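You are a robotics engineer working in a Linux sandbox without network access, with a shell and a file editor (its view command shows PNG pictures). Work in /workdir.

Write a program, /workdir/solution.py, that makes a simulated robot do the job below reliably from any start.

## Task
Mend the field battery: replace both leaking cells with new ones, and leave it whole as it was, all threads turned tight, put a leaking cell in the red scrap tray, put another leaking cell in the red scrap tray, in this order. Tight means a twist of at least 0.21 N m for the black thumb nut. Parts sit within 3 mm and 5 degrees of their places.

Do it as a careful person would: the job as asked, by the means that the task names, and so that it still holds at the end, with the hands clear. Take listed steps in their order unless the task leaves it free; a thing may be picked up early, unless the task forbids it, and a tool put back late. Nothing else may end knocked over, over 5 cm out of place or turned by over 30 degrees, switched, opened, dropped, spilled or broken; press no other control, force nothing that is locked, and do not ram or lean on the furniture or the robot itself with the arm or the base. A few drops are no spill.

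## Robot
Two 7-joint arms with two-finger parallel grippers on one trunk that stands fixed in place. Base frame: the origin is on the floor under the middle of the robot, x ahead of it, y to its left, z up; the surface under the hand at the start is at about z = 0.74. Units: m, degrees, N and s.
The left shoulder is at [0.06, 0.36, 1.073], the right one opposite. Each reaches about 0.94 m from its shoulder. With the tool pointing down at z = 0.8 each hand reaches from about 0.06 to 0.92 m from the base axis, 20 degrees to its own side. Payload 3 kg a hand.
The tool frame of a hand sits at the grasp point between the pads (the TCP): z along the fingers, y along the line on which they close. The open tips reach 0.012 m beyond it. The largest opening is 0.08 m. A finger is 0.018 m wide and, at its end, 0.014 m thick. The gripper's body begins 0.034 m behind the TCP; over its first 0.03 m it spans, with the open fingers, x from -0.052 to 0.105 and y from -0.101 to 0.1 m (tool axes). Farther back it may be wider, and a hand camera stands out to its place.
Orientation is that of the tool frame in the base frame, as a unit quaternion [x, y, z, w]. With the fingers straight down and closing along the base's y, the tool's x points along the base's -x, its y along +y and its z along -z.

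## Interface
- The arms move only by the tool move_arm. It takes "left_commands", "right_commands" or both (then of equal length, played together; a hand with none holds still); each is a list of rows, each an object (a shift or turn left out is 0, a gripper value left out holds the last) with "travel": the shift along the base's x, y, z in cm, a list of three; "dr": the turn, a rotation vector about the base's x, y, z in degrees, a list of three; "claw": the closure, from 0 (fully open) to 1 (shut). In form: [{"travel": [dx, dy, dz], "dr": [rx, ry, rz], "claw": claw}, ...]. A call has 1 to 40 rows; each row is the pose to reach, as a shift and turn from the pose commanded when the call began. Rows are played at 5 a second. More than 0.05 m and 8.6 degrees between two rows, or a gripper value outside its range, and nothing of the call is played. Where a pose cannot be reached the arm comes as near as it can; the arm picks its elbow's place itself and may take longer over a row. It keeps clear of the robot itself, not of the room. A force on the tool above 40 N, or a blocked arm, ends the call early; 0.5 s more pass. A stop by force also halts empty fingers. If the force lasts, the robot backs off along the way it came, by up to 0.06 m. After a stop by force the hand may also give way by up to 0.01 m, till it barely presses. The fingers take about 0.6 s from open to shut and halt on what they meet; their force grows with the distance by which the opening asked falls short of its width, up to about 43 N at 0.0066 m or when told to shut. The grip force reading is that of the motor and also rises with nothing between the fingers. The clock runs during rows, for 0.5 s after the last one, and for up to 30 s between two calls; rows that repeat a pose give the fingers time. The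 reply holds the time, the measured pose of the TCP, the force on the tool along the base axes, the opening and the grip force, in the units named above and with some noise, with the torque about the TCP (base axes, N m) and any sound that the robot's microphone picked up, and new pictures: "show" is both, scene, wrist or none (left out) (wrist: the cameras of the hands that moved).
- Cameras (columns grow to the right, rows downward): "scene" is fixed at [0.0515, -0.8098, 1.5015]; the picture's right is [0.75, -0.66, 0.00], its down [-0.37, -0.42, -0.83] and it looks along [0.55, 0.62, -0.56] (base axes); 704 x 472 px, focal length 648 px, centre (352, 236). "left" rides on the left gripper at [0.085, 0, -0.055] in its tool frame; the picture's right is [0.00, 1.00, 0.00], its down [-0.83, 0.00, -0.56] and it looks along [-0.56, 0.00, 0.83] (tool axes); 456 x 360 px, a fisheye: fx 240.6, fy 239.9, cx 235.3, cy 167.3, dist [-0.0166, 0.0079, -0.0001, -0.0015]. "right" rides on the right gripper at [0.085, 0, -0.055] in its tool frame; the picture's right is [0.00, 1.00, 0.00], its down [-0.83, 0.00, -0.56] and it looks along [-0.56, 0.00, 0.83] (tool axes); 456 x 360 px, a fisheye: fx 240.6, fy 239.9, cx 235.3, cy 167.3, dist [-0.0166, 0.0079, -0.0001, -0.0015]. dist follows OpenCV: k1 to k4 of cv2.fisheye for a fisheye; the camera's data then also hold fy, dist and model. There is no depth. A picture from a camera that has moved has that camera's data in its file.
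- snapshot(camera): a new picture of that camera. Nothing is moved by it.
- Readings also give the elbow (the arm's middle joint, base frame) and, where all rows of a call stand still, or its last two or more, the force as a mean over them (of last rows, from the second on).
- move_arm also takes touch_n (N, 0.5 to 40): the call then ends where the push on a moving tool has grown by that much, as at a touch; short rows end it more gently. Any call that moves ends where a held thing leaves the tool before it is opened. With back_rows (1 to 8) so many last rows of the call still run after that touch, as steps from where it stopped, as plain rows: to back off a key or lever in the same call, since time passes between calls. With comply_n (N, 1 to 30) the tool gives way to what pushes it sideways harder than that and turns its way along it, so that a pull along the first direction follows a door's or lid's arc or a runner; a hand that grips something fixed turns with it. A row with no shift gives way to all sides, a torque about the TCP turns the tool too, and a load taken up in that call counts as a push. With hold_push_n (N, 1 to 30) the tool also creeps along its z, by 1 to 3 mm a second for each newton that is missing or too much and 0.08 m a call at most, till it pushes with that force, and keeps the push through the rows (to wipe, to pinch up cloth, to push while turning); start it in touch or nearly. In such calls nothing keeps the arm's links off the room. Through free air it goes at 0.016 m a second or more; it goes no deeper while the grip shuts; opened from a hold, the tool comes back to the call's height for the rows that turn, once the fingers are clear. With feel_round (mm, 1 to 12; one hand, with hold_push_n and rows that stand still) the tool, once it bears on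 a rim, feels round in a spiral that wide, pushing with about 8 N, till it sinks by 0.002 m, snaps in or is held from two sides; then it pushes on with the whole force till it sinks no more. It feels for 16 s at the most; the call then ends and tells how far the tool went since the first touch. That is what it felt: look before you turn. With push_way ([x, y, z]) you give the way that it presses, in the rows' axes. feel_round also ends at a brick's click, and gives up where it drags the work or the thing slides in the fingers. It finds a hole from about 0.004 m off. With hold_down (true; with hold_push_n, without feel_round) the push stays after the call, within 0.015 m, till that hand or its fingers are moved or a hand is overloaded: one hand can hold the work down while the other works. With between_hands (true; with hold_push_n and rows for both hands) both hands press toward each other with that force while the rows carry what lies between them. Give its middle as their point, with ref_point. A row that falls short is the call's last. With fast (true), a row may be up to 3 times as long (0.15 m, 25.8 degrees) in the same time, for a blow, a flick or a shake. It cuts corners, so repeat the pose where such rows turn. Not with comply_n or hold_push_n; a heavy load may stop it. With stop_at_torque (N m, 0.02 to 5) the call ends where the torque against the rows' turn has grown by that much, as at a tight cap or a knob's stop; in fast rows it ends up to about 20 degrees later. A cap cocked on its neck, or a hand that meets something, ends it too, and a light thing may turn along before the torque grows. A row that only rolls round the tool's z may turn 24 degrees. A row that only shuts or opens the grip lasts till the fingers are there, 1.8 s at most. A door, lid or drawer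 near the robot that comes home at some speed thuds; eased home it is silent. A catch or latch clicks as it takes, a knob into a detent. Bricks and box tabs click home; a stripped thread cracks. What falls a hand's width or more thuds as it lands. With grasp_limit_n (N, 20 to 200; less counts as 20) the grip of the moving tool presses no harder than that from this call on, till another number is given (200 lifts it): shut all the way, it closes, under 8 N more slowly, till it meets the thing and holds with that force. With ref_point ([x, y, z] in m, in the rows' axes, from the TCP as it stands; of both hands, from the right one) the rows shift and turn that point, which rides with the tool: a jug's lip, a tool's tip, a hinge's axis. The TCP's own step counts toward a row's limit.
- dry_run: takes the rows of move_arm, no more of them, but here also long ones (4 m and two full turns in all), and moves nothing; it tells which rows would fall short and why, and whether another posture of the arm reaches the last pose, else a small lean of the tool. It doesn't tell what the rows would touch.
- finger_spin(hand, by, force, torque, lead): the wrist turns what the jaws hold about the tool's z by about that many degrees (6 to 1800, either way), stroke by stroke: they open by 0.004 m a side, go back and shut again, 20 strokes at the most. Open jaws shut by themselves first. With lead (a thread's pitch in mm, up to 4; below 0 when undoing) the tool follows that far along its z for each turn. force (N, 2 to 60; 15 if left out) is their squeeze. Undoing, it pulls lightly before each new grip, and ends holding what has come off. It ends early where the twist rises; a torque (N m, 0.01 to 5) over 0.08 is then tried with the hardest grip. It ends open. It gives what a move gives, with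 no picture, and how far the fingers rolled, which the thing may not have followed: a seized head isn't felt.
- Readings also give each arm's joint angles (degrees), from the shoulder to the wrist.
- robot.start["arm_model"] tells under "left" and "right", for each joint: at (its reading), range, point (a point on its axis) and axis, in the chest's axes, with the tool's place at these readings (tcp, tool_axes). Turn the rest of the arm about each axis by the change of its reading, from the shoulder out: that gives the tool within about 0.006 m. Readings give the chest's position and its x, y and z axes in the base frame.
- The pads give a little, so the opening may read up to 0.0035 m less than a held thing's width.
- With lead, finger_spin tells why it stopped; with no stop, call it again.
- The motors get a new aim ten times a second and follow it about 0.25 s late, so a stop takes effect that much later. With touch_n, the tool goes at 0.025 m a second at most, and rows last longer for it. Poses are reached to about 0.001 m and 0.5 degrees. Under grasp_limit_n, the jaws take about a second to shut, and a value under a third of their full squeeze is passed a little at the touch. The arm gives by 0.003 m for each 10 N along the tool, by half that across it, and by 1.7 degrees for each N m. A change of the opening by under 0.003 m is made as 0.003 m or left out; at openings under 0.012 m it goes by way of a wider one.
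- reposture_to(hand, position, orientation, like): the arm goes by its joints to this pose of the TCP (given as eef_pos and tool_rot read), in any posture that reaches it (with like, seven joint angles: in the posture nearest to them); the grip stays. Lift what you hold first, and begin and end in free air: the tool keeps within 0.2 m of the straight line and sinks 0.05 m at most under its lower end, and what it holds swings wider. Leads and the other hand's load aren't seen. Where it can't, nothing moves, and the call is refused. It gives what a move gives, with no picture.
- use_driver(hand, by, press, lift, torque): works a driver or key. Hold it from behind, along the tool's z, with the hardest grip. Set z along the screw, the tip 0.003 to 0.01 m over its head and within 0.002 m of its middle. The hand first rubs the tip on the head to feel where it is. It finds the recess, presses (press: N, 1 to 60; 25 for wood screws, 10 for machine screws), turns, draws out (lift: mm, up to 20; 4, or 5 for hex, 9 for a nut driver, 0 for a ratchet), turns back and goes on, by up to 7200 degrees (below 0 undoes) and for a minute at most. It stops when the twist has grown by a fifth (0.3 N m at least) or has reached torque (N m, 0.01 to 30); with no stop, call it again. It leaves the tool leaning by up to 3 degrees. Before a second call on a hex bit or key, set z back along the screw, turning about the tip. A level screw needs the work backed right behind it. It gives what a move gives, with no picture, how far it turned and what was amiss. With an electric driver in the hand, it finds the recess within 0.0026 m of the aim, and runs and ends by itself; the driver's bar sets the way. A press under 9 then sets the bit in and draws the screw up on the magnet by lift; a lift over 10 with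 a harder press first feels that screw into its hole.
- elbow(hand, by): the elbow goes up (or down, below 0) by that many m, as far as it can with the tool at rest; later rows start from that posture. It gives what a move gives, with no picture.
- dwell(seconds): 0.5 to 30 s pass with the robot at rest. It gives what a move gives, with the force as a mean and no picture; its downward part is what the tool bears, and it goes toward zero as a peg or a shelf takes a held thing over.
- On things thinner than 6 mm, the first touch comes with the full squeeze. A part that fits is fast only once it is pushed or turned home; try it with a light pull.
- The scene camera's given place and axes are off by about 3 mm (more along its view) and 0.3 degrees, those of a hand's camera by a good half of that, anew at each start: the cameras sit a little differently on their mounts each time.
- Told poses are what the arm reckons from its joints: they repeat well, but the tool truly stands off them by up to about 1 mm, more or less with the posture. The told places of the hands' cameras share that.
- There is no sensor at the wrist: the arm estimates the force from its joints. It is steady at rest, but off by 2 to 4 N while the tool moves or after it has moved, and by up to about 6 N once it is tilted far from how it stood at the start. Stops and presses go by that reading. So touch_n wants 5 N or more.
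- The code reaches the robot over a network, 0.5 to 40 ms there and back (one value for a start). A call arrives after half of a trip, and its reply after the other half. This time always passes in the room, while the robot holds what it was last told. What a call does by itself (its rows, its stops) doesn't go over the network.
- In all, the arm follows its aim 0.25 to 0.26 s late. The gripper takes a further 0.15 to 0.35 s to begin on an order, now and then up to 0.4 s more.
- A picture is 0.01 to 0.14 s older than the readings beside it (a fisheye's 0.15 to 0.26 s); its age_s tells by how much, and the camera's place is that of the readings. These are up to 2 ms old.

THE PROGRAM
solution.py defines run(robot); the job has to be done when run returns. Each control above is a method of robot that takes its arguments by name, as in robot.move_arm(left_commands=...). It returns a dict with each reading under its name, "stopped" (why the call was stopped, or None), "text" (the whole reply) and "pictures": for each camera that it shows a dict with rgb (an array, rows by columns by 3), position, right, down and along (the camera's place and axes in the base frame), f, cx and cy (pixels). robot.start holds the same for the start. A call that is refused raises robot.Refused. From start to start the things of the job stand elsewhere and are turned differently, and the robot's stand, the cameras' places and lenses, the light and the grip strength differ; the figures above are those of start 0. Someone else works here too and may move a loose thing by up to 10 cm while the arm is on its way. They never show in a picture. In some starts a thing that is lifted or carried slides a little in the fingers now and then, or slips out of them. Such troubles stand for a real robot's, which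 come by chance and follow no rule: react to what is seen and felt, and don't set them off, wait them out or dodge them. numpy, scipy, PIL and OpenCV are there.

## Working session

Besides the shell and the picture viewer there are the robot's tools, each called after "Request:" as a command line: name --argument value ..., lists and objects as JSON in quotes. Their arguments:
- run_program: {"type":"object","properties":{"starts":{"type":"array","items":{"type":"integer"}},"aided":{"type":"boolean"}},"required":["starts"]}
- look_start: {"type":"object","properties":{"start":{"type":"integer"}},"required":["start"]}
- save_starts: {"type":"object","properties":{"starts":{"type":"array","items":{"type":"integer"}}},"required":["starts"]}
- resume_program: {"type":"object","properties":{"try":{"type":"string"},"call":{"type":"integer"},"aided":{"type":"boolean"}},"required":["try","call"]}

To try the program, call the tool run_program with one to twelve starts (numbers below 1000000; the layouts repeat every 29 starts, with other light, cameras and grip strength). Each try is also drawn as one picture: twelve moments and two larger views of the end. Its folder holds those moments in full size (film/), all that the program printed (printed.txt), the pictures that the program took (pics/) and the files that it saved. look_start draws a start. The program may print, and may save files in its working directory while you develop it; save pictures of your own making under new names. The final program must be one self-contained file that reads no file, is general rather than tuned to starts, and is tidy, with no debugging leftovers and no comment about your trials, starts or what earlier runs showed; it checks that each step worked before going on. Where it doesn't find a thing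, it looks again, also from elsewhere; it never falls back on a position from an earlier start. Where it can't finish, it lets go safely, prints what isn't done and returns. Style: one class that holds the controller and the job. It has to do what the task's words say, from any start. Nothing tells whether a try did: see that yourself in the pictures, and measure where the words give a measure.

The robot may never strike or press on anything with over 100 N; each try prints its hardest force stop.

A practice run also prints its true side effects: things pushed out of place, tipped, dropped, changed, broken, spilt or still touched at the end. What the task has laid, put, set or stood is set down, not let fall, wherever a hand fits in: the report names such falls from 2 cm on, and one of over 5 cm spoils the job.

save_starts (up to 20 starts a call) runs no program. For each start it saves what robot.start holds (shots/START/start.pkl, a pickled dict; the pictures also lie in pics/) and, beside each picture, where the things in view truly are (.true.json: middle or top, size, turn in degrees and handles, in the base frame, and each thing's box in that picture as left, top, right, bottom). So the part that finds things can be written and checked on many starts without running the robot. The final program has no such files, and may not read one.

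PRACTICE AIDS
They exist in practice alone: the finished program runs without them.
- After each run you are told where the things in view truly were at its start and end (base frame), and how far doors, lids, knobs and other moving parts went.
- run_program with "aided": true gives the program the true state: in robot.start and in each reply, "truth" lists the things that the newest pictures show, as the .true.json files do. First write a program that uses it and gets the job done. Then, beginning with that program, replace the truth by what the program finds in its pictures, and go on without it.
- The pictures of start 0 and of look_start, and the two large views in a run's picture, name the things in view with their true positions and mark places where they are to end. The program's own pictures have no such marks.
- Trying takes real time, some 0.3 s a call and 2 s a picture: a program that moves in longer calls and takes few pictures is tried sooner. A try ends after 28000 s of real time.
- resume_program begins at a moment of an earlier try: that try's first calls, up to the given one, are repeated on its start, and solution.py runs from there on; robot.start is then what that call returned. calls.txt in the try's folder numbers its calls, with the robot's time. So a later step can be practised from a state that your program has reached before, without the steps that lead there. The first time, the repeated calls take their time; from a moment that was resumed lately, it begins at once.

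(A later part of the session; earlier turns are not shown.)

```bash
cd /workdir && cat build.sh && cat src/z_dev.py && cat src/a_head.py
```

```text
#!/bin/bash
cd /workdir; cat src/[a-y]*.py > solution.py
if [ "$1" = dev ]; then cat src/z_dev.py $2 >> solution.py; fi
python3 -m py_compile solution.py && wc -l solution.py


# ---- development logging (not part of the final program) ----
import pickle, copy, traceback, time


class Dev(BatteryMender):
    NAMES = {"new cell": "blue dry cell", "leaking cell": "leaking cell", "nut": "black thumb nut", "link": "yellow cell link",
             "bar": "clamp bar", "tray": "red scrap tray", "holder": "clamp bar"}

    def __init__(self, robot):
        super().__init__(robot)
        self.log = open("log.txt", "w"); self.n = 0; self.truth = None; self.depth = 0; self.shots = []; self.quiet = 0
        dev = self

        class Spy:
            Refused = robot.Refused
            start = robot.start

            def __getattr__(s, name):
                def call(**kw):
                    r = getattr(robot, name)(**kw)
                    dev.n += 1
                    if name == "snapshot":
                        dev.truth = r.get("truth")
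                    elif name == "dry_run":
                        if "short" in r["text"]: dev.say("  dry " + r["text"][:150])
                    else:
                        extra = [x for x in r["text"].split("\n") if not x.startswith(("t:", "left_", "right_", "chest", "left joints", "right joints", "stops so far"))]
                        h = dev.hand
                        opt = {k: v for k, v in kw.items() if not k.endswith("commands") and k != "hand"}
                        rows = kw.get(h + "_commands", [{}])
                        ang = np.round(Rotation.from_matrix(Rotation.from_quat(r[h + "_tool_rot"]).as_matrix() @ TOOL_DOWN).as_euler("ZYX", degrees=True), 1).tolist()
                        dev.say(f"  {name[:4]} {h[0]} t{r['t']} {len(rows)}r {np.round(rows[-1].get('travel', []), 2).tolist()} {rows[-1].get('claw', '')} {opt or ''} -> {r[h + '_eef_pos']} {ang} F{r[h + '_wrist_force']} T{r[h + '_ft_torque'][2]} w{r[h + '_grip_width']} j7 {r[h + '_joint angles'][6]} {extra or ''}")
                    return r
                return call
        self.robot = Spy()

    def say(self, text):
        self.log.write(f"{self.n} {text}\n"); self.log.flush()

    def err(self, t):
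        T = [x for x in self.truth or [] if x["name"] == self.NAMES[t.kind] and "centre" in x]
        if not T or t.kind == "holder": return ""
        c = t.pos + t.rot[:, 2] * (.0115 if t.kind == "link" else 0)
        x = min(T, key=lambda x: np.linalg.norm(x["centre"] - c))
        return f"err {np.round((c - x['centre']) * 1000, 1).tolist()} tilt {x['tilt']}"

    def look(self):
        v = super().look()
        self.shots.append(dict(n=self.n, hand=self.hand, pose=self.pose(), width=self.width(), things=copy.deepcopy(self.things), truth=self.truth,
                               battery=[self.things.index(t) for t in self.battery if t in self.things], held=self.things.index(self.held) if self.held in self.things else None,
                               mount=copy.deepcopy(self.mount), hue=dict(self.bench_hue), position=v.told["position"], t=self.state["t"]))
        self.say(f"  look #{len(self.shots) - 1}")
        return v

    def proof(self, views, group, slack, axes=LEVEL):
        was = group[0].pos
        p = super().proof(views, group, slack, axes)
        if not self.quiet:
            t = group[0]
            self.say(f"  fit {t.kind} {p:.2f} at {np.round(t.pos, 4).tolist()} h{self.heading(t.rot[:, 0]):.1f} up {t.rot[2, 2]:.1f} moved {np.round((t.pos - was) * 1000, 1).tolist()} {self.err(t)}")
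        return p

    def search(self, views, group, within):
        self.quiet += 1; t0 = time.process_time()
        ok = super().search(views, group, within)
        self.quiet -= 1; t = group[0]
        self.say(f"search {t.kind} {ok} {np.round(t.pos, 4).tolist()} up {t.rot[2, 2]:.1f} {self.err(t)} {time.process_time() - t0:.1f}s")
        return ok

    def check_grip(self, view):
        self.quiet += 1
        p = super().check_grip(view)
        self.quiet -= 1
        self.say(f"  grip {self.held.kind} {p:.2f} {np.round(self.grip.pos * 1000, 1).tolist()} pitch {self.grip.pitch:.1f} tilt {self.grip.tilt:.1f} {self.err(self.held)}")
        return p

    def choose_grasp(self, thing):
        t0 = time.process_time(); g = super().choose_grasp(thing)
        self.say(f"  grasp {np.round((g.tcp - thing.pos) * 1000).tolist()} {np.round(g.angles).tolist()} w{g.width} o{g.opening:.3f} easy {g.easy} merit {g.merit:.3f} {time.process_time() - t0:.1f}s")
        return g

    def run(self):
        try:
            super().run()
        except Exception:
            self.say(traceback.format_exc()); raise
        finally:
            pickle.dump([{**s, "things": [vars(t) for t in s["things"]]} for s in self.shots], open("shots.pkl", "wb"))
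            np.save("bare.npy", self.bare)
            print("t", self.state["t"], "cpu", round(time.process_time()))


def _traced(name):
    def method(self, *a, **k):
        self.say(f"{name} {' '.join(getattr(x, 'kind', '') for x in a)} {self.held.kind if self.held else ''} [{self.hand}] t{self.state['t']}")
        try:
            return getattr(BatteryMender, name)(self, *a, **k)
        except RuntimeError as e:
            self.say(f"!! {name}: {e}"); raise
    return method


for _name in ("take", "park", "seat", "scrap", "tighten", "unscrew", "recover", "calibrate", "read_cells", "stand_up", "topple", "turn_over"):
    if hasattr(BatteryMender, _name): setattr(Dev, _name, _traced(_name))


def run(robot):
    Dev(robot).run()
"""Mends the field battery: swaps its two leaking cells for new ones and scraps them."""
from itertools import product
from types import SimpleNamespace

import cv2
import numpy as np
from scipy import ndimage
from scipy.spatial import cKDTree
from scipy.spatial.transform import Rotation

BENCH = 0.74
UP = np.array([0.0, 0.0, 1.0])
LEVEL = np.eye(3)
FLIPPED = np.diag([1.0, -1.0, -1.0])
ON_SIDE = np.array([[1.0, 0.0, 0.0], [0.0, 0.0, -1.0], [0.0, 1.0, 0.0]])
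TOOL_DOWN = np.diag([-1.0, 1.0, -1.0])
SIDES = {"left": 1, "right": -1}

# A solid is an upright prism in its thing's own frame:
# (x, y, half length, half width, corner radius, bottom, top). A cell's z points to its plus end.
STUDS = (-.16, .16)
LINKS = (-.092, 0, .092)
POCKETS = (-.115, -.069, -.023, .023, .069, .115)
BAND = 0.0117           # where a new cell's orange band begins
CAN = (0, 0, .0154, .0154, .0154, -.031, .0292)
SOLIDS = {
    "new cell": [(0, 0, .0167, .0167, .0167, *ends) for ends in ((-.0296, BAND), (BAND, .0279))] + [CAN],
    "leaking cell": [(0, 0, .0167, .0167, .0167, -.0296, .0279), CAN],
    "nut": [(0, 0, .0145, .0145, .0145, -.002, .0075), (0, 0, .009, .009, .009, -.0075, -.002)],
    "link": [(0, 0, .0452, .0212, .0125, -.0063, .0063),
             (0, 0, .0085, .0085, .0085, .0065, .027),
             (0, 0, .0067, .0067, .0067, .029, .0295)],
    "bar": [(0, 0, .175, .0149, .007, -.0058, .0058)],
    "holder": [(0, 0, .18, .028, .006, .003, .0324)]
              + [(x, 0, .004, .004, .004, .032, .094) for x in STUDS]
              + [(x, 0, .003, .003, .003, .094, .098) for x in STUDS],
    "tray": [(0, 0, .065, .055, .008, -.019, .02)],
}
# A mark is a circle on a face: (x, z, radius, the side it faces).
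MARKS = {
    "nut": [(0, side * .0075, .004, side) for side in (-1, 1)],
    "link": [(x, .0065, .003, 1) for x in (-.023, .023)],
    "bar": [(x, side * .006, radius, side) for side in (-1, 1)
            for radius, places in ((.0055, STUDS), (.0103, LINKS)) for x in places],
    "holder": [(x, .0324, radius, 1) for x in POCKETS for radius in (.0185, .0225)],
}
# The ways a thing can lie on the bench: (orientation, height of its origin, headings to try).
ANY_WAY, HALF_WAY = range(0, 360, 15), range(0, 180, 10)
RESTS = {
    "new cell": [(LEVEL, .033, [0]), (FLIPPED, .033, [0]), (ON_SIDE, .0165, ANY_WAY)],
    "leaking cell": [(LEVEL, .0305, [0]), (FLIPPED, .0305, [0]), (ON_SIDE, .0165, HALF_WAY)],
    "nut": [(LEVEL, .0075, [0]), (FLIPPED, .0075, [0]), (ON_SIDE, .0148, ANY_WAY)],
    "link": [(LEVEL, .0065, HALF_WAY), (ON_SIDE, .021, ANY_WAY)],
    "bar": [(LEVEL, .006, range(0, 180, 3))],
    "holder": [(LEVEL, 0, range(0, 180, 4))],
    "tray": [(LEVEL, .02, HALF_WAY)],
}
# Per part: its width in the fingers, how far above its origin they take it, the height of its
# origin when seated, how far it sinks from where it can first catch on its way there, and the
# pinches for when it lies on its side: (how far along its axis, yaw from that axis, width).
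CELL = SimpleNamespace(width=.0328, grasp=.022, seat=.0383, sink=.024,
                       lying=[(along, 0, .0328) for along in (-.014, 0, .014)] + [(0, 90, .0605)])
PARTS = {
    "new cell": CELL,
    "leaking cell": CELL,
    "link": SimpleNamespace(width=.0418, grasp=.007, seat=.0675, sink=.013, lying=[(.019, 0, .017)]),
    "bar": SimpleNamespace(width=.0298, grasp=.0082, seat=.08, sink=.024, lying=[(0, 90, .012)]),
    "nut": SimpleNamespace(width=.0293, grasp=.0065, seat=.101, sink=.0045, lying=[(.003, 0, .0293)]),
}
NUT_HOME = 0.0935       # height of a nut that bears on the bar
THREAD_PITCH = 0.00125
STROKE = 260            # degrees that the wrist turns a nut in one go
TIGHT = 0.27            # N m; leaves a margin over the 0.21 asked for
TRAY_FLOOR = -0.016     # from the tray's origin

SHOULDER = np.array([.06, .36])
REACH = 0.8
SAFE_HEIGHT = BENCH + 0.12      # all on the bench that has to be passed over is lower
WRIST_MIDDLE = {"left": -70, "right": 70}       # the yaw in the middle of each wrist's range
# What of the gripper comes lowest as it pitches, in the tool frame: the body's edges, then the fingertips.
GRIPPER_CORNERS = np.array([(-.054, 0, -.032), (.107, 0, -.032), (-.009, 0, .0125), (.009, 0, .0125)])
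OPEN = 0.08
FULL_GRIP = 200
MOST_ROWS = 40
# Where a hand looks over the bench from: (x, y to its own side, z, pitch).
OUTLOOKS = [(.5, .22, 1.08, 20), (.64, .26, 1.02, 0)]
MORE_OUTLOOKS = [(.42, .02, 1.04, 20), (.73, .08, .98, 0), (.7, .42, .98, 0), (.48, .5, 1.04, 20)]

# Colour classes of a pixel, as bits.
BARE, BLUE, GREY, DARK, WARM, YELLOW, RED = (1 << bit for bit in range(7))
PAINT = {"new cell": BLUE, "leaking cell": WARM, "nut": DARK, "link": YELLOW, "bar": GREY,
         "holder": DARK | GREY | BLUE | WARM, "tray": RED}
LEAST_PROOF, SURE_PROOF = 0.3, 0.4

# The bench is mapped on this grid of points.
GRID_STEP = 0.008
GRID = np.stack(np.meshgrid(np.arange(.16, 1.05, GRID_STEP), np.arange(-.8, .8, GRID_STEP), BENCH,
                            indexing="ij"), -1)[:, :, 0]
```

```bash
cd /workdir && cat src/b_vision.py
```

```text
class BatteryMender:
    """Controller and job. It keeps a model of the things on the bench and checks it against each picture."""

    def __init__(self, robot):
        self.robot, self.state = robot, robot.start
        self.mount = {hand: np.zeros(6) for hand in SIDES}    # error of each camera's told place
        self.bench_hue = {}
        self.bare = np.zeros(GRID.shape[:2], bool)
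        self.things = []        # all that has been found
        self.battery = []       # the holder, then the parts now seated on it
        self.hand = None        # the hand at work; the other one waits at its side
        self.held = None
        self.grip = None        # how the held thing sits in the fingers
        self.shunned = []       # spots where setting a thing down went wrong

    # ------------------------------------------------------------------ geometry

    @staticmethod
    def yawed(degrees):
        return Rotation.from_euler("z", degrees, degrees=True).as_matrix()

    @staticmethod
    def thing(kind, pos, rot=LEVEL, solids=None):
        """seat is a part's place along the battery, way_up the sign of its z there (0: either will do).
        A thing is astray from a fall till it has been seen from close by.
        """
        return SimpleNamespace(identity=object(), kind=kind, solids=solids or SOLIDS[kind],
                               pos=np.array(pos, float), rot=np.array(rot),
                               seat=None, way_up=int(kind in ("nut", "link")), astray=False)

    @staticmethod
    def round_from_above(thing):
        return thing.solids[0][2] == thing.solids[0][4] and abs(thing.rot[2, 2]) > .98

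    @staticmethod
    def outline(solid, step):
        """Points round a solid's cross-section, and their outward normals."""
        x, y, a, b, r = solid[:5]
        points, normals = [], []
        count = max(3, round(r * np.pi / 2 / step))
        for k, (sx, sy) in enumerate(((1, 1), (-1, 1), (-1, -1), (1, -1))):
            corner = np.array([x + sx * (a - r), y + sy * (b - r)])
            angle = (k + (np.arange(count) + .5) / count) * np.pi / 2
            out = np.c_[np.cos(angle), np.sin(angle)]
            points += list(corner + r * out)
            normals += list(out)
            side = np.array([-np.sin(k * np.pi / 2), np.cos(k * np.pi / 2)])
            length = 2 * ((b if k % 2 else a) - r)
            for along in np.arange(step / 2, length, step):
                points.append(corner + r * side + along * np.array([-side[1], side[0]]))
                normals.append(side)
        return np.array(points), np.array(normals)

    def edges(self, thing, eye, step):
        """Points on the lines that a thing shows to an eye, and the lines' directions."""
        seen_from = (eye - thing.pos) @ thing.rot
        points, ways = [], []

        def ring(solid, z):
            xy, out = self.outline(solid, step)
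            points.extend(np.c_[xy, np.full(len(xy), z)])
            ways.extend(np.c_[-out[:, 1], out[:, 0], np.zeros(len(xy))])

        for solid in thing.solids:
            ring(solid, solid[5])
            ring(solid, solid[6])
            xy, out = self.outline(solid, min(step, solid[4] / 8) if solid[2] == solid[4] else step)
            facing = ((seen_from[:2] - xy) * out).sum(1) > 0
            for i in np.flatnonzero(facing != np.roll(facing, 1)):
                for z in np.arange(solid[5] + step / 2, solid[6], step):
                    points.append(np.r_[(xy[i] + xy[i - 1]) / 2, z])
                    ways.append(UP)
        for x, z, r, side in MARKS.get(thing.kind, ()):
            if (seen_from[2] - z) * side > 0:
                ring((x, 0, r, r, r), z)
        return np.array(points) @ thing.rot.T + thing.pos, np.array(ways) @ thing.rot.T

    def surface(self, thing, step):
        """Points all over a thing, their outward normals and the colour classes due there."""
        points, normals = [], []
        for solid in thing.solids:
            x, y, a, b, r, bottom, top = solid
            xy, out = self.outline(solid, step)
            levels = int(np.ceil((top - bottom) / step))
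            for z in bottom + (np.arange(levels) + .5) / levels * (top - bottom):
                points.append(np.c_[xy, np.full(len(xy), z)])
                normals.append(np.c_[out, np.zeros(len(xy))])
            face = np.mgrid[-a + step / 4:a:step, -b + step / 4:b:step].reshape(2, -1).T
            face -= face.mean(0)
            face = face[np.linalg.norm(np.maximum(np.abs(face) - (a - r, b - r), 0), axis=1) <= r] + (x, y)
            for z, side in ((bottom, -1), (top, 1)):
                points.append(np.c_[face, np.full(len(face), z)])
                normals.append(np.tile(side * UP, (len(face), 1)))
        points, normals = np.concatenate(points), np.concatenate(normals)
        paint = np.full(len(points), PAINT[thing.kind])
        if thing.kind == "new cell":
            paint[points[:, 2] > BAND] = WARM
            paint[normals[:, 2] != 0] = GREY | DARK | WARM
        elif thing.kind in ("leaking cell", "nut", "bar"):
            paint[normals[:, 2] != 0] |= GREY | DARK
        return points @ thing.rot.T + thing.pos, normals @ thing.rot.T, paint

    @staticmethod
    def hidden(points, eye, things, inset):
        """Which points have a solid of these things between them and the eye."""
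        angle = np.arange(16) * np.pi / 8
        planes = np.r_[np.c_[np.cos(angle), np.sin(angle), np.zeros(16)], [UP, -UP]]
        covered = np.zeros(len(points), bool)
        for thing in things:
            start = (points - thing.pos) @ thing.rot @ planes.T
            rate = (eye - thing.pos) @ thing.rot @ planes.T - start
            rate[np.abs(rate) < 1e-9] = 1e-9
            for x, y, a, b, r, bottom, top in thing.solids:
                reach = planes[:16, :2] @ (x, y) + np.abs(planes[:16, :2]) @ (a - r, b - r) + r * .98
                crossing = (np.r_[reach, top, -bottom] - inset - start) / rate
                enters = np.where(rate < 0, crossing, 0).max(1)
                leaves = np.where(rate > 0, crossing, 1).min(1)
                covered |= enters < leaves
        return covered

    def gripper(self, tcp, tool, opening):
        """The fingers and the body as its own camera sees them."""
        half = opening / 2
        solids = [(-.01, 0, .05, .11, 0, -.06, -.036)]
        for side in (-1, 1):
            solids += [(0, side * (half + .0085), .0105, .0095, 0, -.014, .013),
                       (0, side * (half + .018), .0115, .013, 0, -.022, -.002),
                       (0, side * (half + .028), .0125, .016, 0, -.04, -.014)]
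        return self.thing("gripper", tcp, tool, solids)

    # ------------------------------------------------------------------ pictures

    def make_view(self, picture, hand, tcp, tool, opening):
        light = np.log(cv2.GaussianBlur(picture["rgb"].astype(np.float32), (0, 0), .7) + 12)
        view = SimpleNamespace(hand=hand, told=picture, tool=tool, light=light,
                               gripper=self.gripper(tcp, tool, opening))
        self.aim(view)
        view.colours = self.classify(view)
        return view

    def classify(self, view):
        """Each pixel's colour classes, judged against the bench's colour in the same picture."""
        if view.hand in self.bench_hue:
            seen = view.light[:2 * len(view.light) // 3:5, ::5].reshape(-1, 3)
            hue = self.bench_hue[view.hand]
        else:
            spots = GRID[(np.abs(GRID[..., :2] - (.55, 0)) < (.2, .55)).all(-1)]
            seen = self.sample(view.light, self.project(view, spots[self.in_sight(view, spots, [])]))
            hue = np.median(seen[:, (0, 2)] - seen[:, 1:2], 0)
        hues = seen[:, (0, 2)] - seen[:, 1:2]
        for _ in range(3):
            apart = np.linalg.norm(hues - hue, axis=1)
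            alike = apart <= max(.07, np.percentile(apart, 2))
            hue = hues[alike].mean(0)
        self.bench_hue.setdefault(view.hand, hue)
        bench = np.median(seen[alike, 1]) + np.array([hue[0], 0, hue[1]])
        light = cv2.GaussianBlur(view.light, (0, 0), .8) - bench
        red, blue = light[..., 0] - light[..., 1], light[..., 2] - light[..., 1]
        bare = np.hypot(red, blue) < .085
        grey = ~bare & (np.hypot(red - .16, blue + .16) < .14)
        yellow = (red > .15) & (blue < -.5) & (-blue > 2.2 * red - .1)
        crimson = (red > .6) & (-blue < .45 * red + .05)
        warm = (red > .25) & (blue < -.2) & ~yellow & ~crimson
        dark = (light.mean(-1) < -.3) & grey | (light.mean(-1) < -.9) & (np.hypot(red, blue) < .3)
        return (BARE * bare + BLUE * ((blue > .11) & (red < .12)) + GREY * grey + DARK * dark
                + WARM * warm + YELLOW * yellow + RED * crimson).astype(np.uint8)

    def colours_at(self, view, points):
        rows, columns = view.colours.shape
        pixels = np.rint(self.project(view, points)).astype(int)
        return view.colours[pixels[..., 1].clip(0, rows - 1), pixels[..., 0].clip(0, columns - 1)]

    def aim(self, view):
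        """Sets a view's camera pose: the told one, corrected by the measured mount error."""
        shift, turn = self.mount[view.hand][:3], self.mount[view.hand][3:]
        axes = np.array([view.told[name] for name in ("right", "down", "along")])
        view.eye = view.told["position"] + view.tool @ shift
        view.axes = Rotation.from_rotvec(view.tool @ turn).apply(axes)

    @staticmethod
    def project(view, points):
        lens = view.told
        x, y, z = np.moveaxis((points - view.eye) @ view.axes.T, -1, 0)
        radius = np.hypot(x, y) + 1e-12
        angle = np.arctan2(radius, z)
        bent = np.polyval(np.r_[lens["dist"][::-1], 1], np.minimum(angle, 1.3) ** 2) * angle / radius
        return np.stack([lens["cx"] - .5 + lens["f"] * bent * x, lens["cy"] - .5 + lens["fy"] * bent * y], -1)

    def in_sight(self, view, points, things, inset=0.0004):
        pixels = self.project(view, points)
        rows, columns = view.light.shape[:2]
        inside = (pixels > 4).all(1) & (pixels < (columns - 5, rows - 5)).all(1)
        inside &= np.hypot(*(pixels - (view.told["cx"], view.told["cy"])).T) < 1.03 * view.told["f"]
        inside[inside] = ~self.hidden(points[inside], view.eye, [view.gripper] + things, inset)
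        return inside

    @staticmethod
    def sample(image, pixels):
        flat = pixels.reshape(-1, pixels.shape[-2], 2).astype(np.float32)
        values = cv2.remap(image, flat[..., 0], flat[..., 1], cv2.INTER_LINEAR,
                           borderMode=cv2.BORDER_REPLICATE)
        return values.reshape(pixels.shape[:-1] + image.shape[2:])

    # ------------------------------------------------------------------ fitting shapes to edges

    def traces(self, view, group, others):
        """The group's visible edge points in a view, with their pixels and normals in the picture."""
        step = max(.0015, np.linalg.norm(group[0].pos - view.eye) / 60)
        points, ways = map(np.concatenate, zip(*(self.edges(t, view.eye, step) for t in group)))
        keep = self.in_sight(view, points, group + others)
        points, ways = points[keep], ways[keep]
        pixels = self.project(view, points)
        way = self.project(view, points + 1e-4 * ways) - pixels
        normals = way[:, ::-1] * (1, -1) / (np.linalg.norm(way, axis=1, keepdims=True) + 1e-12)
        return points, pixels, normals

    def contrast(self, view, pixels, normals, offsets):
        """How sharply the colour changes across each edge point, at offsets along its normal."""
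        along = normals[:, ::-1] * (1, -1)
        spots = pixels[:, None] + offsets[None, :, None] * normals[:, None]
        change = sum(self.sample(view.light, spots + (k * along + normals * .8)[:, None])
                     - self.sample(view.light, spots + (k * along - normals * .8)[:, None])
                     for k in (-1.5, 0, 1.5)) / 3
        grey = change.mean(-1, keepdims=True)
        return np.sqrt(grey[..., 0] ** 2 + 2 * ((change - grey) ** 2).sum(-1))

    def nearest_edges(self, view, pixels, normals, reach):
        """For each edge point, the offset to the picture's edge that suits it best, and its weight."""
        offsets = np.arange(-reach - 1, reach + 1.01, .5)
        sharp = self.contrast(view, pixels, normals, offsets)
        peak = (sharp[:, 1:-1] >= sharp[:, :-2]) & (sharp[:, 1:-1] > sharp[:, 2:])
        merit = peak * np.sqrt(sharp[:, 1:-1]) * np.exp(-.5 * (offsets[1:-1] / (.7 * reach)) ** 2)
        best, index = merit.argmax(1) + 1, np.arange(len(pixels))
        before, at, after = (sharp[index, best + k] for k in (-1, 0, 1))
        offset = offsets[best] + .25 * np.clip((before - after) / (before - 2 * at + after - 1e-9), -1, 1)
        return offset, np.clip((at - .03) / .12, 0, 1) * (merit.max(1) > 0)

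    def refine(self, views, group, others, slack, axes=LEVEL, mount=False,
               reaches=(7, 5, 4, 3, 2.5, 2, 2)):
        """Moves a rigid group of things onto the edges in the views.

        slack is how far it may be off: along the given axes (m) and about them (degrees).
        With mount, the camera's own place on the hand is fitted too.
        Returns the share of its visible edges that the pictures bear out.
        """
        spread = np.r_[slack[:3], np.radians(slack[3:]),
                       np.array([.002, .002, .002, .004, .004, .004]) * mount]
        total = np.zeros(12)
        for reach in reaches:
            rows, gaps, weights = [], [], []
            for view in views:
                points, pixels, normals = self.traces(view, group, others)
                if len(points) < 8:
                    continue
                gap, weight = self.nearest_edges(view, pixels, normals, reach)
                slope = np.stack([((self.project(view, points + 1e-5 * e) - pixels) * normals).sum(1) / 1e-5
                                  for e in np.eye(3)], 1)
                rows.append(np.c_[slope @ axes, np.cross(points - group[0].pos, slope) @ axes,
                                  -slope @ view.tool, -np.cross(points - view.eye, slope) @ view.tool])
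                gaps.append(gap)
                weights.append(weight)
            if not rows:
                return 0.0
            rows, gaps, weights = np.concatenate(rows) * spread, np.concatenate(gaps), np.concatenate(weights)
            move = np.zeros(12)
            for scale in (reach, reach / 2, reach / 3):
                trust = weights / (1 + ((gaps - rows @ move) / scale) ** 2) ** 2 / 4
                move = np.linalg.solve(rows.T * trust @ rows + np.eye(12), rows.T * trust @ gaps - total)
            total += move
            move *= spread
            turn = Rotation.from_rotvec(axes @ move[3:6]).as_matrix()
            self.put(group, group[0].pos + axes @ move[:3], turn @ group[0].rot)
            if mount:
                self.mount[views[0].hand] += move[6:]
                for view in views:
                    self.aim(view)
        return float(np.mean((np.abs(gaps) < 1.3) * np.minimum(1, 2 * weights)))

    @staticmethod
    def put(group, pos, rot):
        """Gives the first thing of a group this pose; the others go along with it."""
        pivot, turn = group[0].pos, rot @ np.linalg.inv(group[0].rot)
        for thing in group:
            thing.pos, thing.rot = pos + turn @ (thing.pos - pivot), turn @ thing.rot

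    # ------------------------------------------------------------------ finding things by colour

    def likeness(self, views, group, others, shifts=np.zeros((1, 3))):
        """For each shift of a group, the share of its visible surface that has the right colour."""
        size = max(solid[2] for solid in group[0].solids)
        points, normals, paint = map(np.concatenate, zip(*(
            self.surface(thing, np.clip(size / 5, .005, .012)) for thing in group)))
        hits, total = np.zeros(len(shifts)), 0.0
        for view in views:
            rays = view.eye - points
            area = (rays * normals).sum(1) / np.linalg.norm(rays, axis=1)
            index = np.flatnonzero(area > .2)
            index = index[::1 + len(index) // 250]
            index = index[self.in_sight(view, points[index], group + others)]
            colours = self.colours_at(view, points[index] + shifts[:, None])
            hits += (colours & paint[index] > 0) @ area[index]
            total += area[index].sum()
        return hits / max(total, 8)

    def blobs(self, views, colour, height, others, within):
        """Middles of the patches of a colour at a height over the bench, the largest first."""
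        points = GRID[within] + height * UP
        painted, bare = np.zeros((2,) + within.shape, bool)
        for view in views:
            beyond = view.eye + (points - view.eye) * (BENCH - view.eye[2]) / (BENCH + height - view.eye[2])
            colours = self.colours_at(view, points)
            painted[within] |= self.in_sight(view, beyond, others, inset=-.003) & (colours & colour > 0)
            bare[within] |= self.in_sight(view, points, []) & (colours & BARE > 0)
        patches = painted & ~bare
        labels, count = ndimage.label(ndimage.binary_dilation(patches, iterations=1 + 2 * (colour == YELLOW)))
        found = [GRID[(labels == k + 1) & patches] for k in range(count)]
        return [patch.mean(0) for patch in sorted(found, key=len, reverse=True) if len(patch) > 2]

    def search(self, views, group, within):
        """Looks for a group all over the bench and moves it to where it is. Tells whether it was found."""
        lead = group[0]
        others = [thing for thing in self.things if thing not in group]
        colour, height = (YELLOW, .07) if lead.kind == "holder" else (PAINT[lead.kind], RESTS[lead.kind][0][1])
        span = .06 if lead.kind in ("holder", "bar") else .025
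        shifts = np.mgrid[-6:7, -6:7, 0:1].reshape(3, -1).T * span / 6
        was, guesses = (lead.pos, lead.rot), []
        for middle in self.blobs(views, colour, height, others, within)[:6]:
            near = sorted(views, key=lambda view: np.linalg.norm(view.eye - middle))[:4]
            for rest, rise, headings in RESTS[lead.kind]:
                tried = []
                for heading in headings:
                    self.put(group, middle + rise * UP, self.yawed(heading) @ rest)
                    shares = self.likeness(near, group, others, shifts)
                    best = shifts[shares > shares.max() - .02].mean(0)
                    tried.append((shares.max(), lead.pos + best, lead.rot, near))
                guesses.append(max(tried, key=lambda guess: guess[0]))
        checked = [(LEAST_PROOF, *was)]
        for _, pos, rot, near in sorted(guesses, key=lambda guess: -guess[0])[:7]:
            self.put(group, pos, rot)
            checked.append((self.proof(near, group, self.slack(lead, .006, 8)), lead.pos, lead.rot))
        proof, pos, rot = max(checked, key=lambda guess: guess[0])
        self.put(group, pos, rot)
        return proof > LEAST_PROOF

    def proof(self, views, group, slack, axes=LEVEL):
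        """Fits a group to the views and tells how well both its edges and its colours agree."""
        others = [thing for thing in self.things if thing not in group]
        lead = group[0]
        if self.may_be_socketed(lead):
            socket = [(0, 0, .03, .03, .03, 0, .031)]
            others.append(self.thing("socket", (*lead.pos[:2], BENCH), solids=socket))
        return self.refine(views, group, others, slack, axes) * self.likeness(views, group, others)[0]

    def may_be_socketed(self, thing):
        """A standing spare may be in the wooden block, which raises it and hides its foot."""
        return (thing.kind == "new cell" and abs(thing.rot[2, 2]) > .9
                and thing is not self.held and thing not in self.battery)

    def slack(self, thing, shift, turn):
        """How far a thing that rests on something may be off."""
        return np.array([shift, shift, .004 * self.may_be_socketed(thing), 0, 0,
                         turn * (not self.round_from_above(thing))])

    def map_bench(self, views):
        """Marks where the views show bare bench."""
        points = GRID.reshape(-1, 3)
        for view in views:
            bare = self.in_sight(view, points, []) & (self.colours_at(view, points) & BARE > 0)
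            self.bare |= ndimage.binary_opening(bare.reshape(self.bare.shape), iterations=2)
```

```bash
cd /workdir && cat src/c_motion.py
```

```text
    # ------------------------------------------------------------------ moving the hand at work

    def pose(self):
        return (np.array(self.state[self.hand + "_eef_pos"]),
                Rotation.from_quat(self.state[self.hand + "_tool_rot"]).as_matrix())

    def angles(self):
        """The tool's yaw, pitch and roll from straight down; the wrist joint tells the yaw's full turns."""
        angles = Rotation.from_matrix(self.pose()[1] @ TOOL_DOWN).as_euler("ZYX", degrees=True)
        wrist = SIDES[self.hand] * (self.state[self.hand + "_joint angles"][6] - 20)
        angles[0] += 360 * round((wrist - angles[0]) / 360)
        return angles

    @staticmethod
    def tool(angles):
        return Rotation.from_euler("ZYX", angles, degrees=True).as_matrix() @ TOOL_DOWN

    def width(self):
        return self.state[self.hand + "_grip_width"]

    def ask(self, control, **arguments):
        try:
            return getattr(self.robot, control)(**arguments)
        except self.robot.Refused as refusal:
            raise RuntimeError(f"{control} was refused: {refusal}") from None

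    def receive(self, reply):
        """Takes in a reply, and notices if the held thing has gone."""
        self.state = reply
        if self.held:
            thing, (tcp, tool) = self.held, self.pose()
            thing.pos, thing.rot = tcp + tool @ self.grip.pos, tool @ self.grip.rot
            if self.width() < self.grip.width - .008 or "held thing" in (reply["stopped"] or ""):
                self.held, thing.astray = None, True
                raise RuntimeError(f"the {thing.kind} slipped out of the fingers")

    def play(self, rows, **options):
        self.receive(self.ask("move_arm", **{self.hand + "_commands": rows}, **options))
        return self.state["stopped"]

    def rows(self, shift, swing, count):
        """Even steps that shift the tool and change its angles."""
        start, tool = self.angles(), self.pose()[1]
        return [{"travel": (shift * 100 * k / count).tolist(),
                 "dr": Rotation.from_matrix(self.tool(start + swing * k / count) @ tool.T)
                               .as_rotvec(degrees=True).tolist()} for k in range(1, count + 1)]

    def go(self, pos, angles=None, touch=None, pace=.005):
        """Moves the tool to a pose. With touch (N) it goes by pace a row, and tells whether it met something."""
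        shift, swing = pos - self.pose()[0], np.zeros(3) if angles is None else angles - self.angles()
        count = int(max(np.linalg.norm(shift) / (pace if touch else .04), np.linalg.norm(swing) / 8)) + 1
        if count >= MOST_ROWS:
            return self.go(pos - shift / 2, self.angles() + swing / 2, touch, pace) or self.go(pos, angles, touch, pace)
        rows = self.rows(shift, swing, count)
        if touch:
            return bool(self.play(rows, touch_n=touch))
        if self.play(rows + rows[-1:]):
            raise RuntimeError(f"the {self.hand} arm was stopped: {self.state['stopped']}")
        return False

    def lift(self, height, **options):
        return self.go(self.pose()[0] + height * UP, **options)

    def twist(self, degrees, rise=0.0):
        """Rolls the downward tool about its own axis, anticlockwise seen from above."""
        count = int(abs(degrees) / 22) + 1
        rows = [{"travel": [0, 0, 100 * rise * k / count], "dr": [0, 0, degrees * k / count]}
                for k in range(1, count + 1)]
        if self.play(rows):
            raise RuntimeError(f"the {self.hand} wrist was stopped: {self.state['stopped']}")

    def open_to(self, opening):
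        self.held = None
        self.play([{"claw": float(np.clip(1 - opening / OPEN, 0, 1))}])

    def shut(self, force=FULL_GRIP):
        self.play([{"claw": 1.0}], grasp_limit_n=force)

    def passing_height(self, pitch=0):
        """The TCP's height at which the hand and what it holds pass over everything on the way to a pitch."""
        points = GRIPPER_CORNERS
        if self.held:
            points = np.r_[points, self.grip.points]
        return SAFE_HEIGHT + self.depth(points, np.linspace(self.angles()[1], pitch, 9)).max()

    def rise(self, pitch=0):
        lack = self.passing_height(pitch) - self.pose()[0][2]
        if lack > .002:
            self.lift(lack)

    def travel(self, pos, angles):
        """Goes over everything to above a place, no lower than it is."""
        self.rise(angles[1])
        self.go(np.array([pos[0], pos[1], max(pos[2], self.passing_height(angles[1]))]), np.array(angles, float))

    def can_reach(self, pos, angles):
        """Whether the arm can travel to above a pose and go down to it."""
        tcp = self.pose()[0]
        above = np.array([pos[0], pos[1], self.passing_height(angles[1])])
        rows = self.rows(above - tcp, angles - self.angles(), 12)
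        rows.append({**rows[-1], "travel": (100 * (pos - tcp)).tolist()})
        return "fall short" not in self.ask("dry_run", **{self.hand + "_commands": rows})["text"]

    def retire(self):
        self.travel((.38, SIDES[self.hand] * .48, 1.02), (0, 0, 0))

    def use(self, hand):
        if self.hand not in (None, hand):
            self.retire()
        self.hand = hand

    def look(self):
        picture = self.ask("snapshot", camera=self.hand)["pictures"][self.hand]
        return self.make_view(picture, self.hand, *self.pose(), self.width())

    # ------------------------------------------------------------------ choosing hands, grasps and places

    @staticmethod
    def stretch(hand, pos):
        return np.linalg.norm(pos[..., :2] - SHOULDER * (1, SIDES[hand]), axis=-1)

    def nearest_hand(self, *places):
        return min(SIDES, key=lambda hand: max(self.stretch(hand, place) for place in places))

    @staticmethod
    def heading(direction):
        return np.degrees(np.arctan2(direction[1], direction[0]))

    def yaws(self, heading=0.0, period=15, span=STROKE):
        """The yaws within a span of the wrist that lie a whole number of periods from a heading."""
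        yaws = heading % period + np.arange(-360, 360, period)
        return yaws[np.abs(yaws - WRIST_MIDDLE[self.hand]) <= span / 2]

    def across_battery(self):
        """The yaw at which the fingers close across the battery, the camera on the hand's own side."""
        return self.yaws(self.heading(self.battery[0].rot[:, 0]), 180, 180)[0]

    def bench_top(self, gaps=14):
        """The bench as mapped, with the gaps filled that things standing on it leave."""
        return ndimage.binary_closing(np.pad(self.bare, 20), iterations=gaps)[20:-20, 20:-20]

    def obstacles(self, but):
        """Points on the known things, and on a slope over what else keeps the bench from being seen."""
        depth = ndimage.distance_transform_edt(~self.bare) * GRID_STEP
        enclosed, behind = self.bench_top(), GRID[..., 0] > self.battery[0].pos[0] + .1
        height = np.minimum(1.4 * depth, np.where(enclosed, .033, .3))
        unknown = (GRID + height[..., None] * UP)[(depth > .015) & (depth < .2) & (enclosed | behind)]
        return np.concatenate([unknown] + [self.surface(thing, .006)[0] for thing in self.things if thing is not but])

    def clearance(self, obstacles, tcp, angles, opening):
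        """The least gap between the obstacles and the hand at a pose."""
        points = (obstacles[np.linalg.norm(obstacles[:, :2] - tcp[:2], axis=1) < .25] - tcp) @ self.tool(angles)
        points[:, 1] = np.abs(points[:, 1])
        half = opening / 2
        boxes = np.array([[(-.054, -1, -1), (.054, .102, -.035)],
                          [(0, -1, -1), (.106, .045, -.037)],
                          [(-.013, half + .004, -1), (.013, half + .042, -.008)],
                          [(-.01, half, -1), (.01, half + .016, .012)]])
        gaps = np.maximum(boxes[:, None, 0] - points, points - boxes[:, None, 1]).max(-1)
        return gaps.min(initial=1.0)

    @staticmethod
    def depth(points, pitches):
        """How far points of the tool frame reach below the TCP at each pitch."""
        angle = np.radians(pitches)
        return (np.outer(points[:, 2], np.cos(angle)) - np.outer(points[:, 0], np.sin(angle))).max(0)

    def grip_on(self, thing, points, tcp, tool, width):
        """How a thing with these surface points sits in a hand, and how that hand best sets it down.

        pitch brings it as nearly the right way up as the gripper's bulk allows; tilt is what is left.
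        """
        grip = SimpleNamespace(pos=(thing.pos - tcp) @ tool, rot=tool.T @ thing.rot, width=width,
                               points=(points - tcp) @ tool)
        pitches = np.arange(-45, 62, .25)
        upright = -self.depth(grip.rot[None, :, 2], pitches)
        tilts = np.degrees(np.arccos(np.clip(upright * thing.way_up if thing.way_up else abs(upright), -1, 1)))
        blocked = self.depth(GRIPPER_CORNERS[:2], pitches) > self.depth(grip.points, pitches)
        best = np.argmin(tilts + .02 * abs(pitches) + 360 * blocked)
        grip.pitch, grip.tilt = pitches[best], tilts[best]
        grip.ready = abs(grip.pitch) < 10 and grip.tilt < 6
        return grip

    def pinches(self, thing):
        """The ways to pinch a thing as it lies: (point, yaws, width)."""
        part, axis = PARTS[thing.kind], thing.rot[:, 2]
        top = thing.pos + part.grasp * axis * np.sign(axis[2])
        if thing in self.battery and thing.kind != "nut":
            return [(top, [self.across_battery()], part.width)]
        if self.round_from_above(thing):
            return [(top, self.yaws(), part.width)]
        if thing.kind in ("link", "bar") and abs(thing.rot[2, 1]) < .7:
            return [(top, self.yaws(self.heading(thing.rot[:, 0]), 180), part.width)]
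        return [(thing.pos + along * axis + .002 * UP, self.yaws(self.heading(axis) + turn, 180, 350), width)
                for along, turn, width in part.lying]

    def choose_grasp(self, thing):
        """The best grasp within reach: one with room for the hand that lets the thing be carried upright."""
        obstacles, points, now = self.obstacles(thing), self.surface(thing, .006)[0], self.angles()[0]
        obstacles = obstacles[np.linalg.norm(obstacles - thing.pos, axis=1) < .25]
        choices = []
        for pitch in sorted(range(-40, 50, 5), key=abs):
            for point, yaws, width in self.pinches(thing):
                for yaw, (higher, spare) in product(yaws, ((0, .024), (0, .012), (.004, .024))):
                    tcp, angles, opening = point + higher * UP, np.array([yaw, pitch, 0]), min(width + spare, OPEN)
                    if tcp[2] - self.depth(GRIPPER_CORNERS, pitch)[0] < BENCH:
                        continue
                    gap = self.clearance(obstacles, tcp, angles, opening)
                    grip = self.grip_on(thing, points, tcp, self.tool(angles), width)
                    merit = (min(gap, .025) + 20 * min(gap, .002) + .02 * grip.ready - 5e-4 * max(grip.tilt, 4)
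                             - 3e-5 * abs(yaw - now) - 4e-5 * abs(yaw - WRIST_MIDDLE[self.hand])
                             - 1e-4 * (abs(pitch) + abs(grip.pitch)) - .004 * (spare < .02) - 2 * higher)
                    choices.append(SimpleNamespace(merit=merit, tcp=tcp, angles=angles, opening=opening,
                                                   width=width, easy=grip.ready and gap > .004))
            if thing in self.battery or any(choice.easy for choice in choices):
                break
        tried = set()
        for choice in sorted(choices, key=lambda choice: -choice.merit):
            way = choice.angles[0], choice.angles[1] // 20
            if way not in tried and len(tried) < 16 and self.can_reach(choice.tcp, choice.angles):
                return choice
            tried.add(way)
        raise RuntimeError(f"the {thing.kind} is out of reach")

    def carrying_pose(self, pos, yaw):
        """The tool's place and angles that hold the held thing at a place, as upright as can be."""
        angles = np.array([yaw, self.grip.pitch, 0])
        return pos - self.tool(angles) @ self.grip.pos, angles

    def landing_pose(self, spot, yaw):
        """The same for the held thing just touching a level surface at a spot."""
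        tcp, angles = self.carrying_pose(spot, yaw)
        tcp[2] = spot[2] + self.depth(self.grip.points, angles[1])[0]
        return tcp, angles

    def landing_yaw(self, spot, yaws, obstacles, room):
        """Of these yaws, the handiest at which the hand has room to set its load down at a spot, if any."""
        now, choices = self.angles()[0], []
        for yaw in yaws:
            gap = self.clearance(obstacles, *self.landing_pose(spot, yaw), self.grip.width + .024)
            if gap > room:
                choices.append((3e-5 * abs(yaw - now) + 4e-5 * abs(yaw - WRIST_MIDDLE[self.hand]) - min(gap, .025), yaw))
        return next((yaw for _, yaw in sorted(choices) if self.can_reach(*self.landing_pose(spot, yaw))), None)

    def parking_spot(self, goal):
        """The nearest bare place for the held thing that leaves room to take every loose thing again."""
        thing = self.held
        room = ndimage.distance_transform_edt(self.bare) * GRID_STEP
        inland = ndimage.distance_transform_edt(self.bench_top()) * GRID_STEP
        obstacles, holder = self.obstacles(thing), self.battery[0]
        others = cKDTree(np.concatenate([self.surface(t, .01)[0] for t in self.things if t is not thing]
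                                        + self.shunned)[:, :2])
        footprint = (self.surface(thing, .02)[0] - thing.pos)[:, :2]
        low = [t for t in self.things if t.kind in ("nut", "link", "bar") and t not in self.battery + [thing]]
        spots = GRID[::2, ::2][self.bare[::2, ::2]]
        spots = spots[np.maximum(self.stretch(self.hand, spots), self.stretch(self.nearest_hand(goal), spots)) < .72]
        way = np.linalg.norm((spots - thing.pos)[:, :2], axis=1) + np.linalg.norm((spots - goal)[:, :2], axis=1)
        spots = spots[np.argsort(way + .3 * (spots[:, 0] > holder.pos[0] - .08))]
        tall = "cell" in thing.kind
        yaws = [self.angles()[0]] if thing.kind in ("link", "bar") and self.grip.ready else self.yaws(period=45)
        for ease in (1, .75, .5):
            for spot in spots:
                rim = spot[:2] + footprint
                cells = tuple(np.rint((rim - GRID[0, 0, :2]) / GRID_STEP).astype(int).clip(0, np.array(room.shape) - 1).T)
                if (room[cells].min() < .03 * ease or inland[cells].min() < .09 * ease
                        or others.query(rim)[0].min() < (.07 if tall else .045) * ease
                        or tall and any(np.linalg.norm((t.pos - spot)[:2]) < .12 + .03 * ease for t in low)):
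                    continue
                yaw = self.landing_yaw(spot, yaws, obstacles, .02 * ease)
                if yaw is not None:
                    return spot, yaw
        raise RuntimeError(f"there is no room to put the {thing.kind} down")
```

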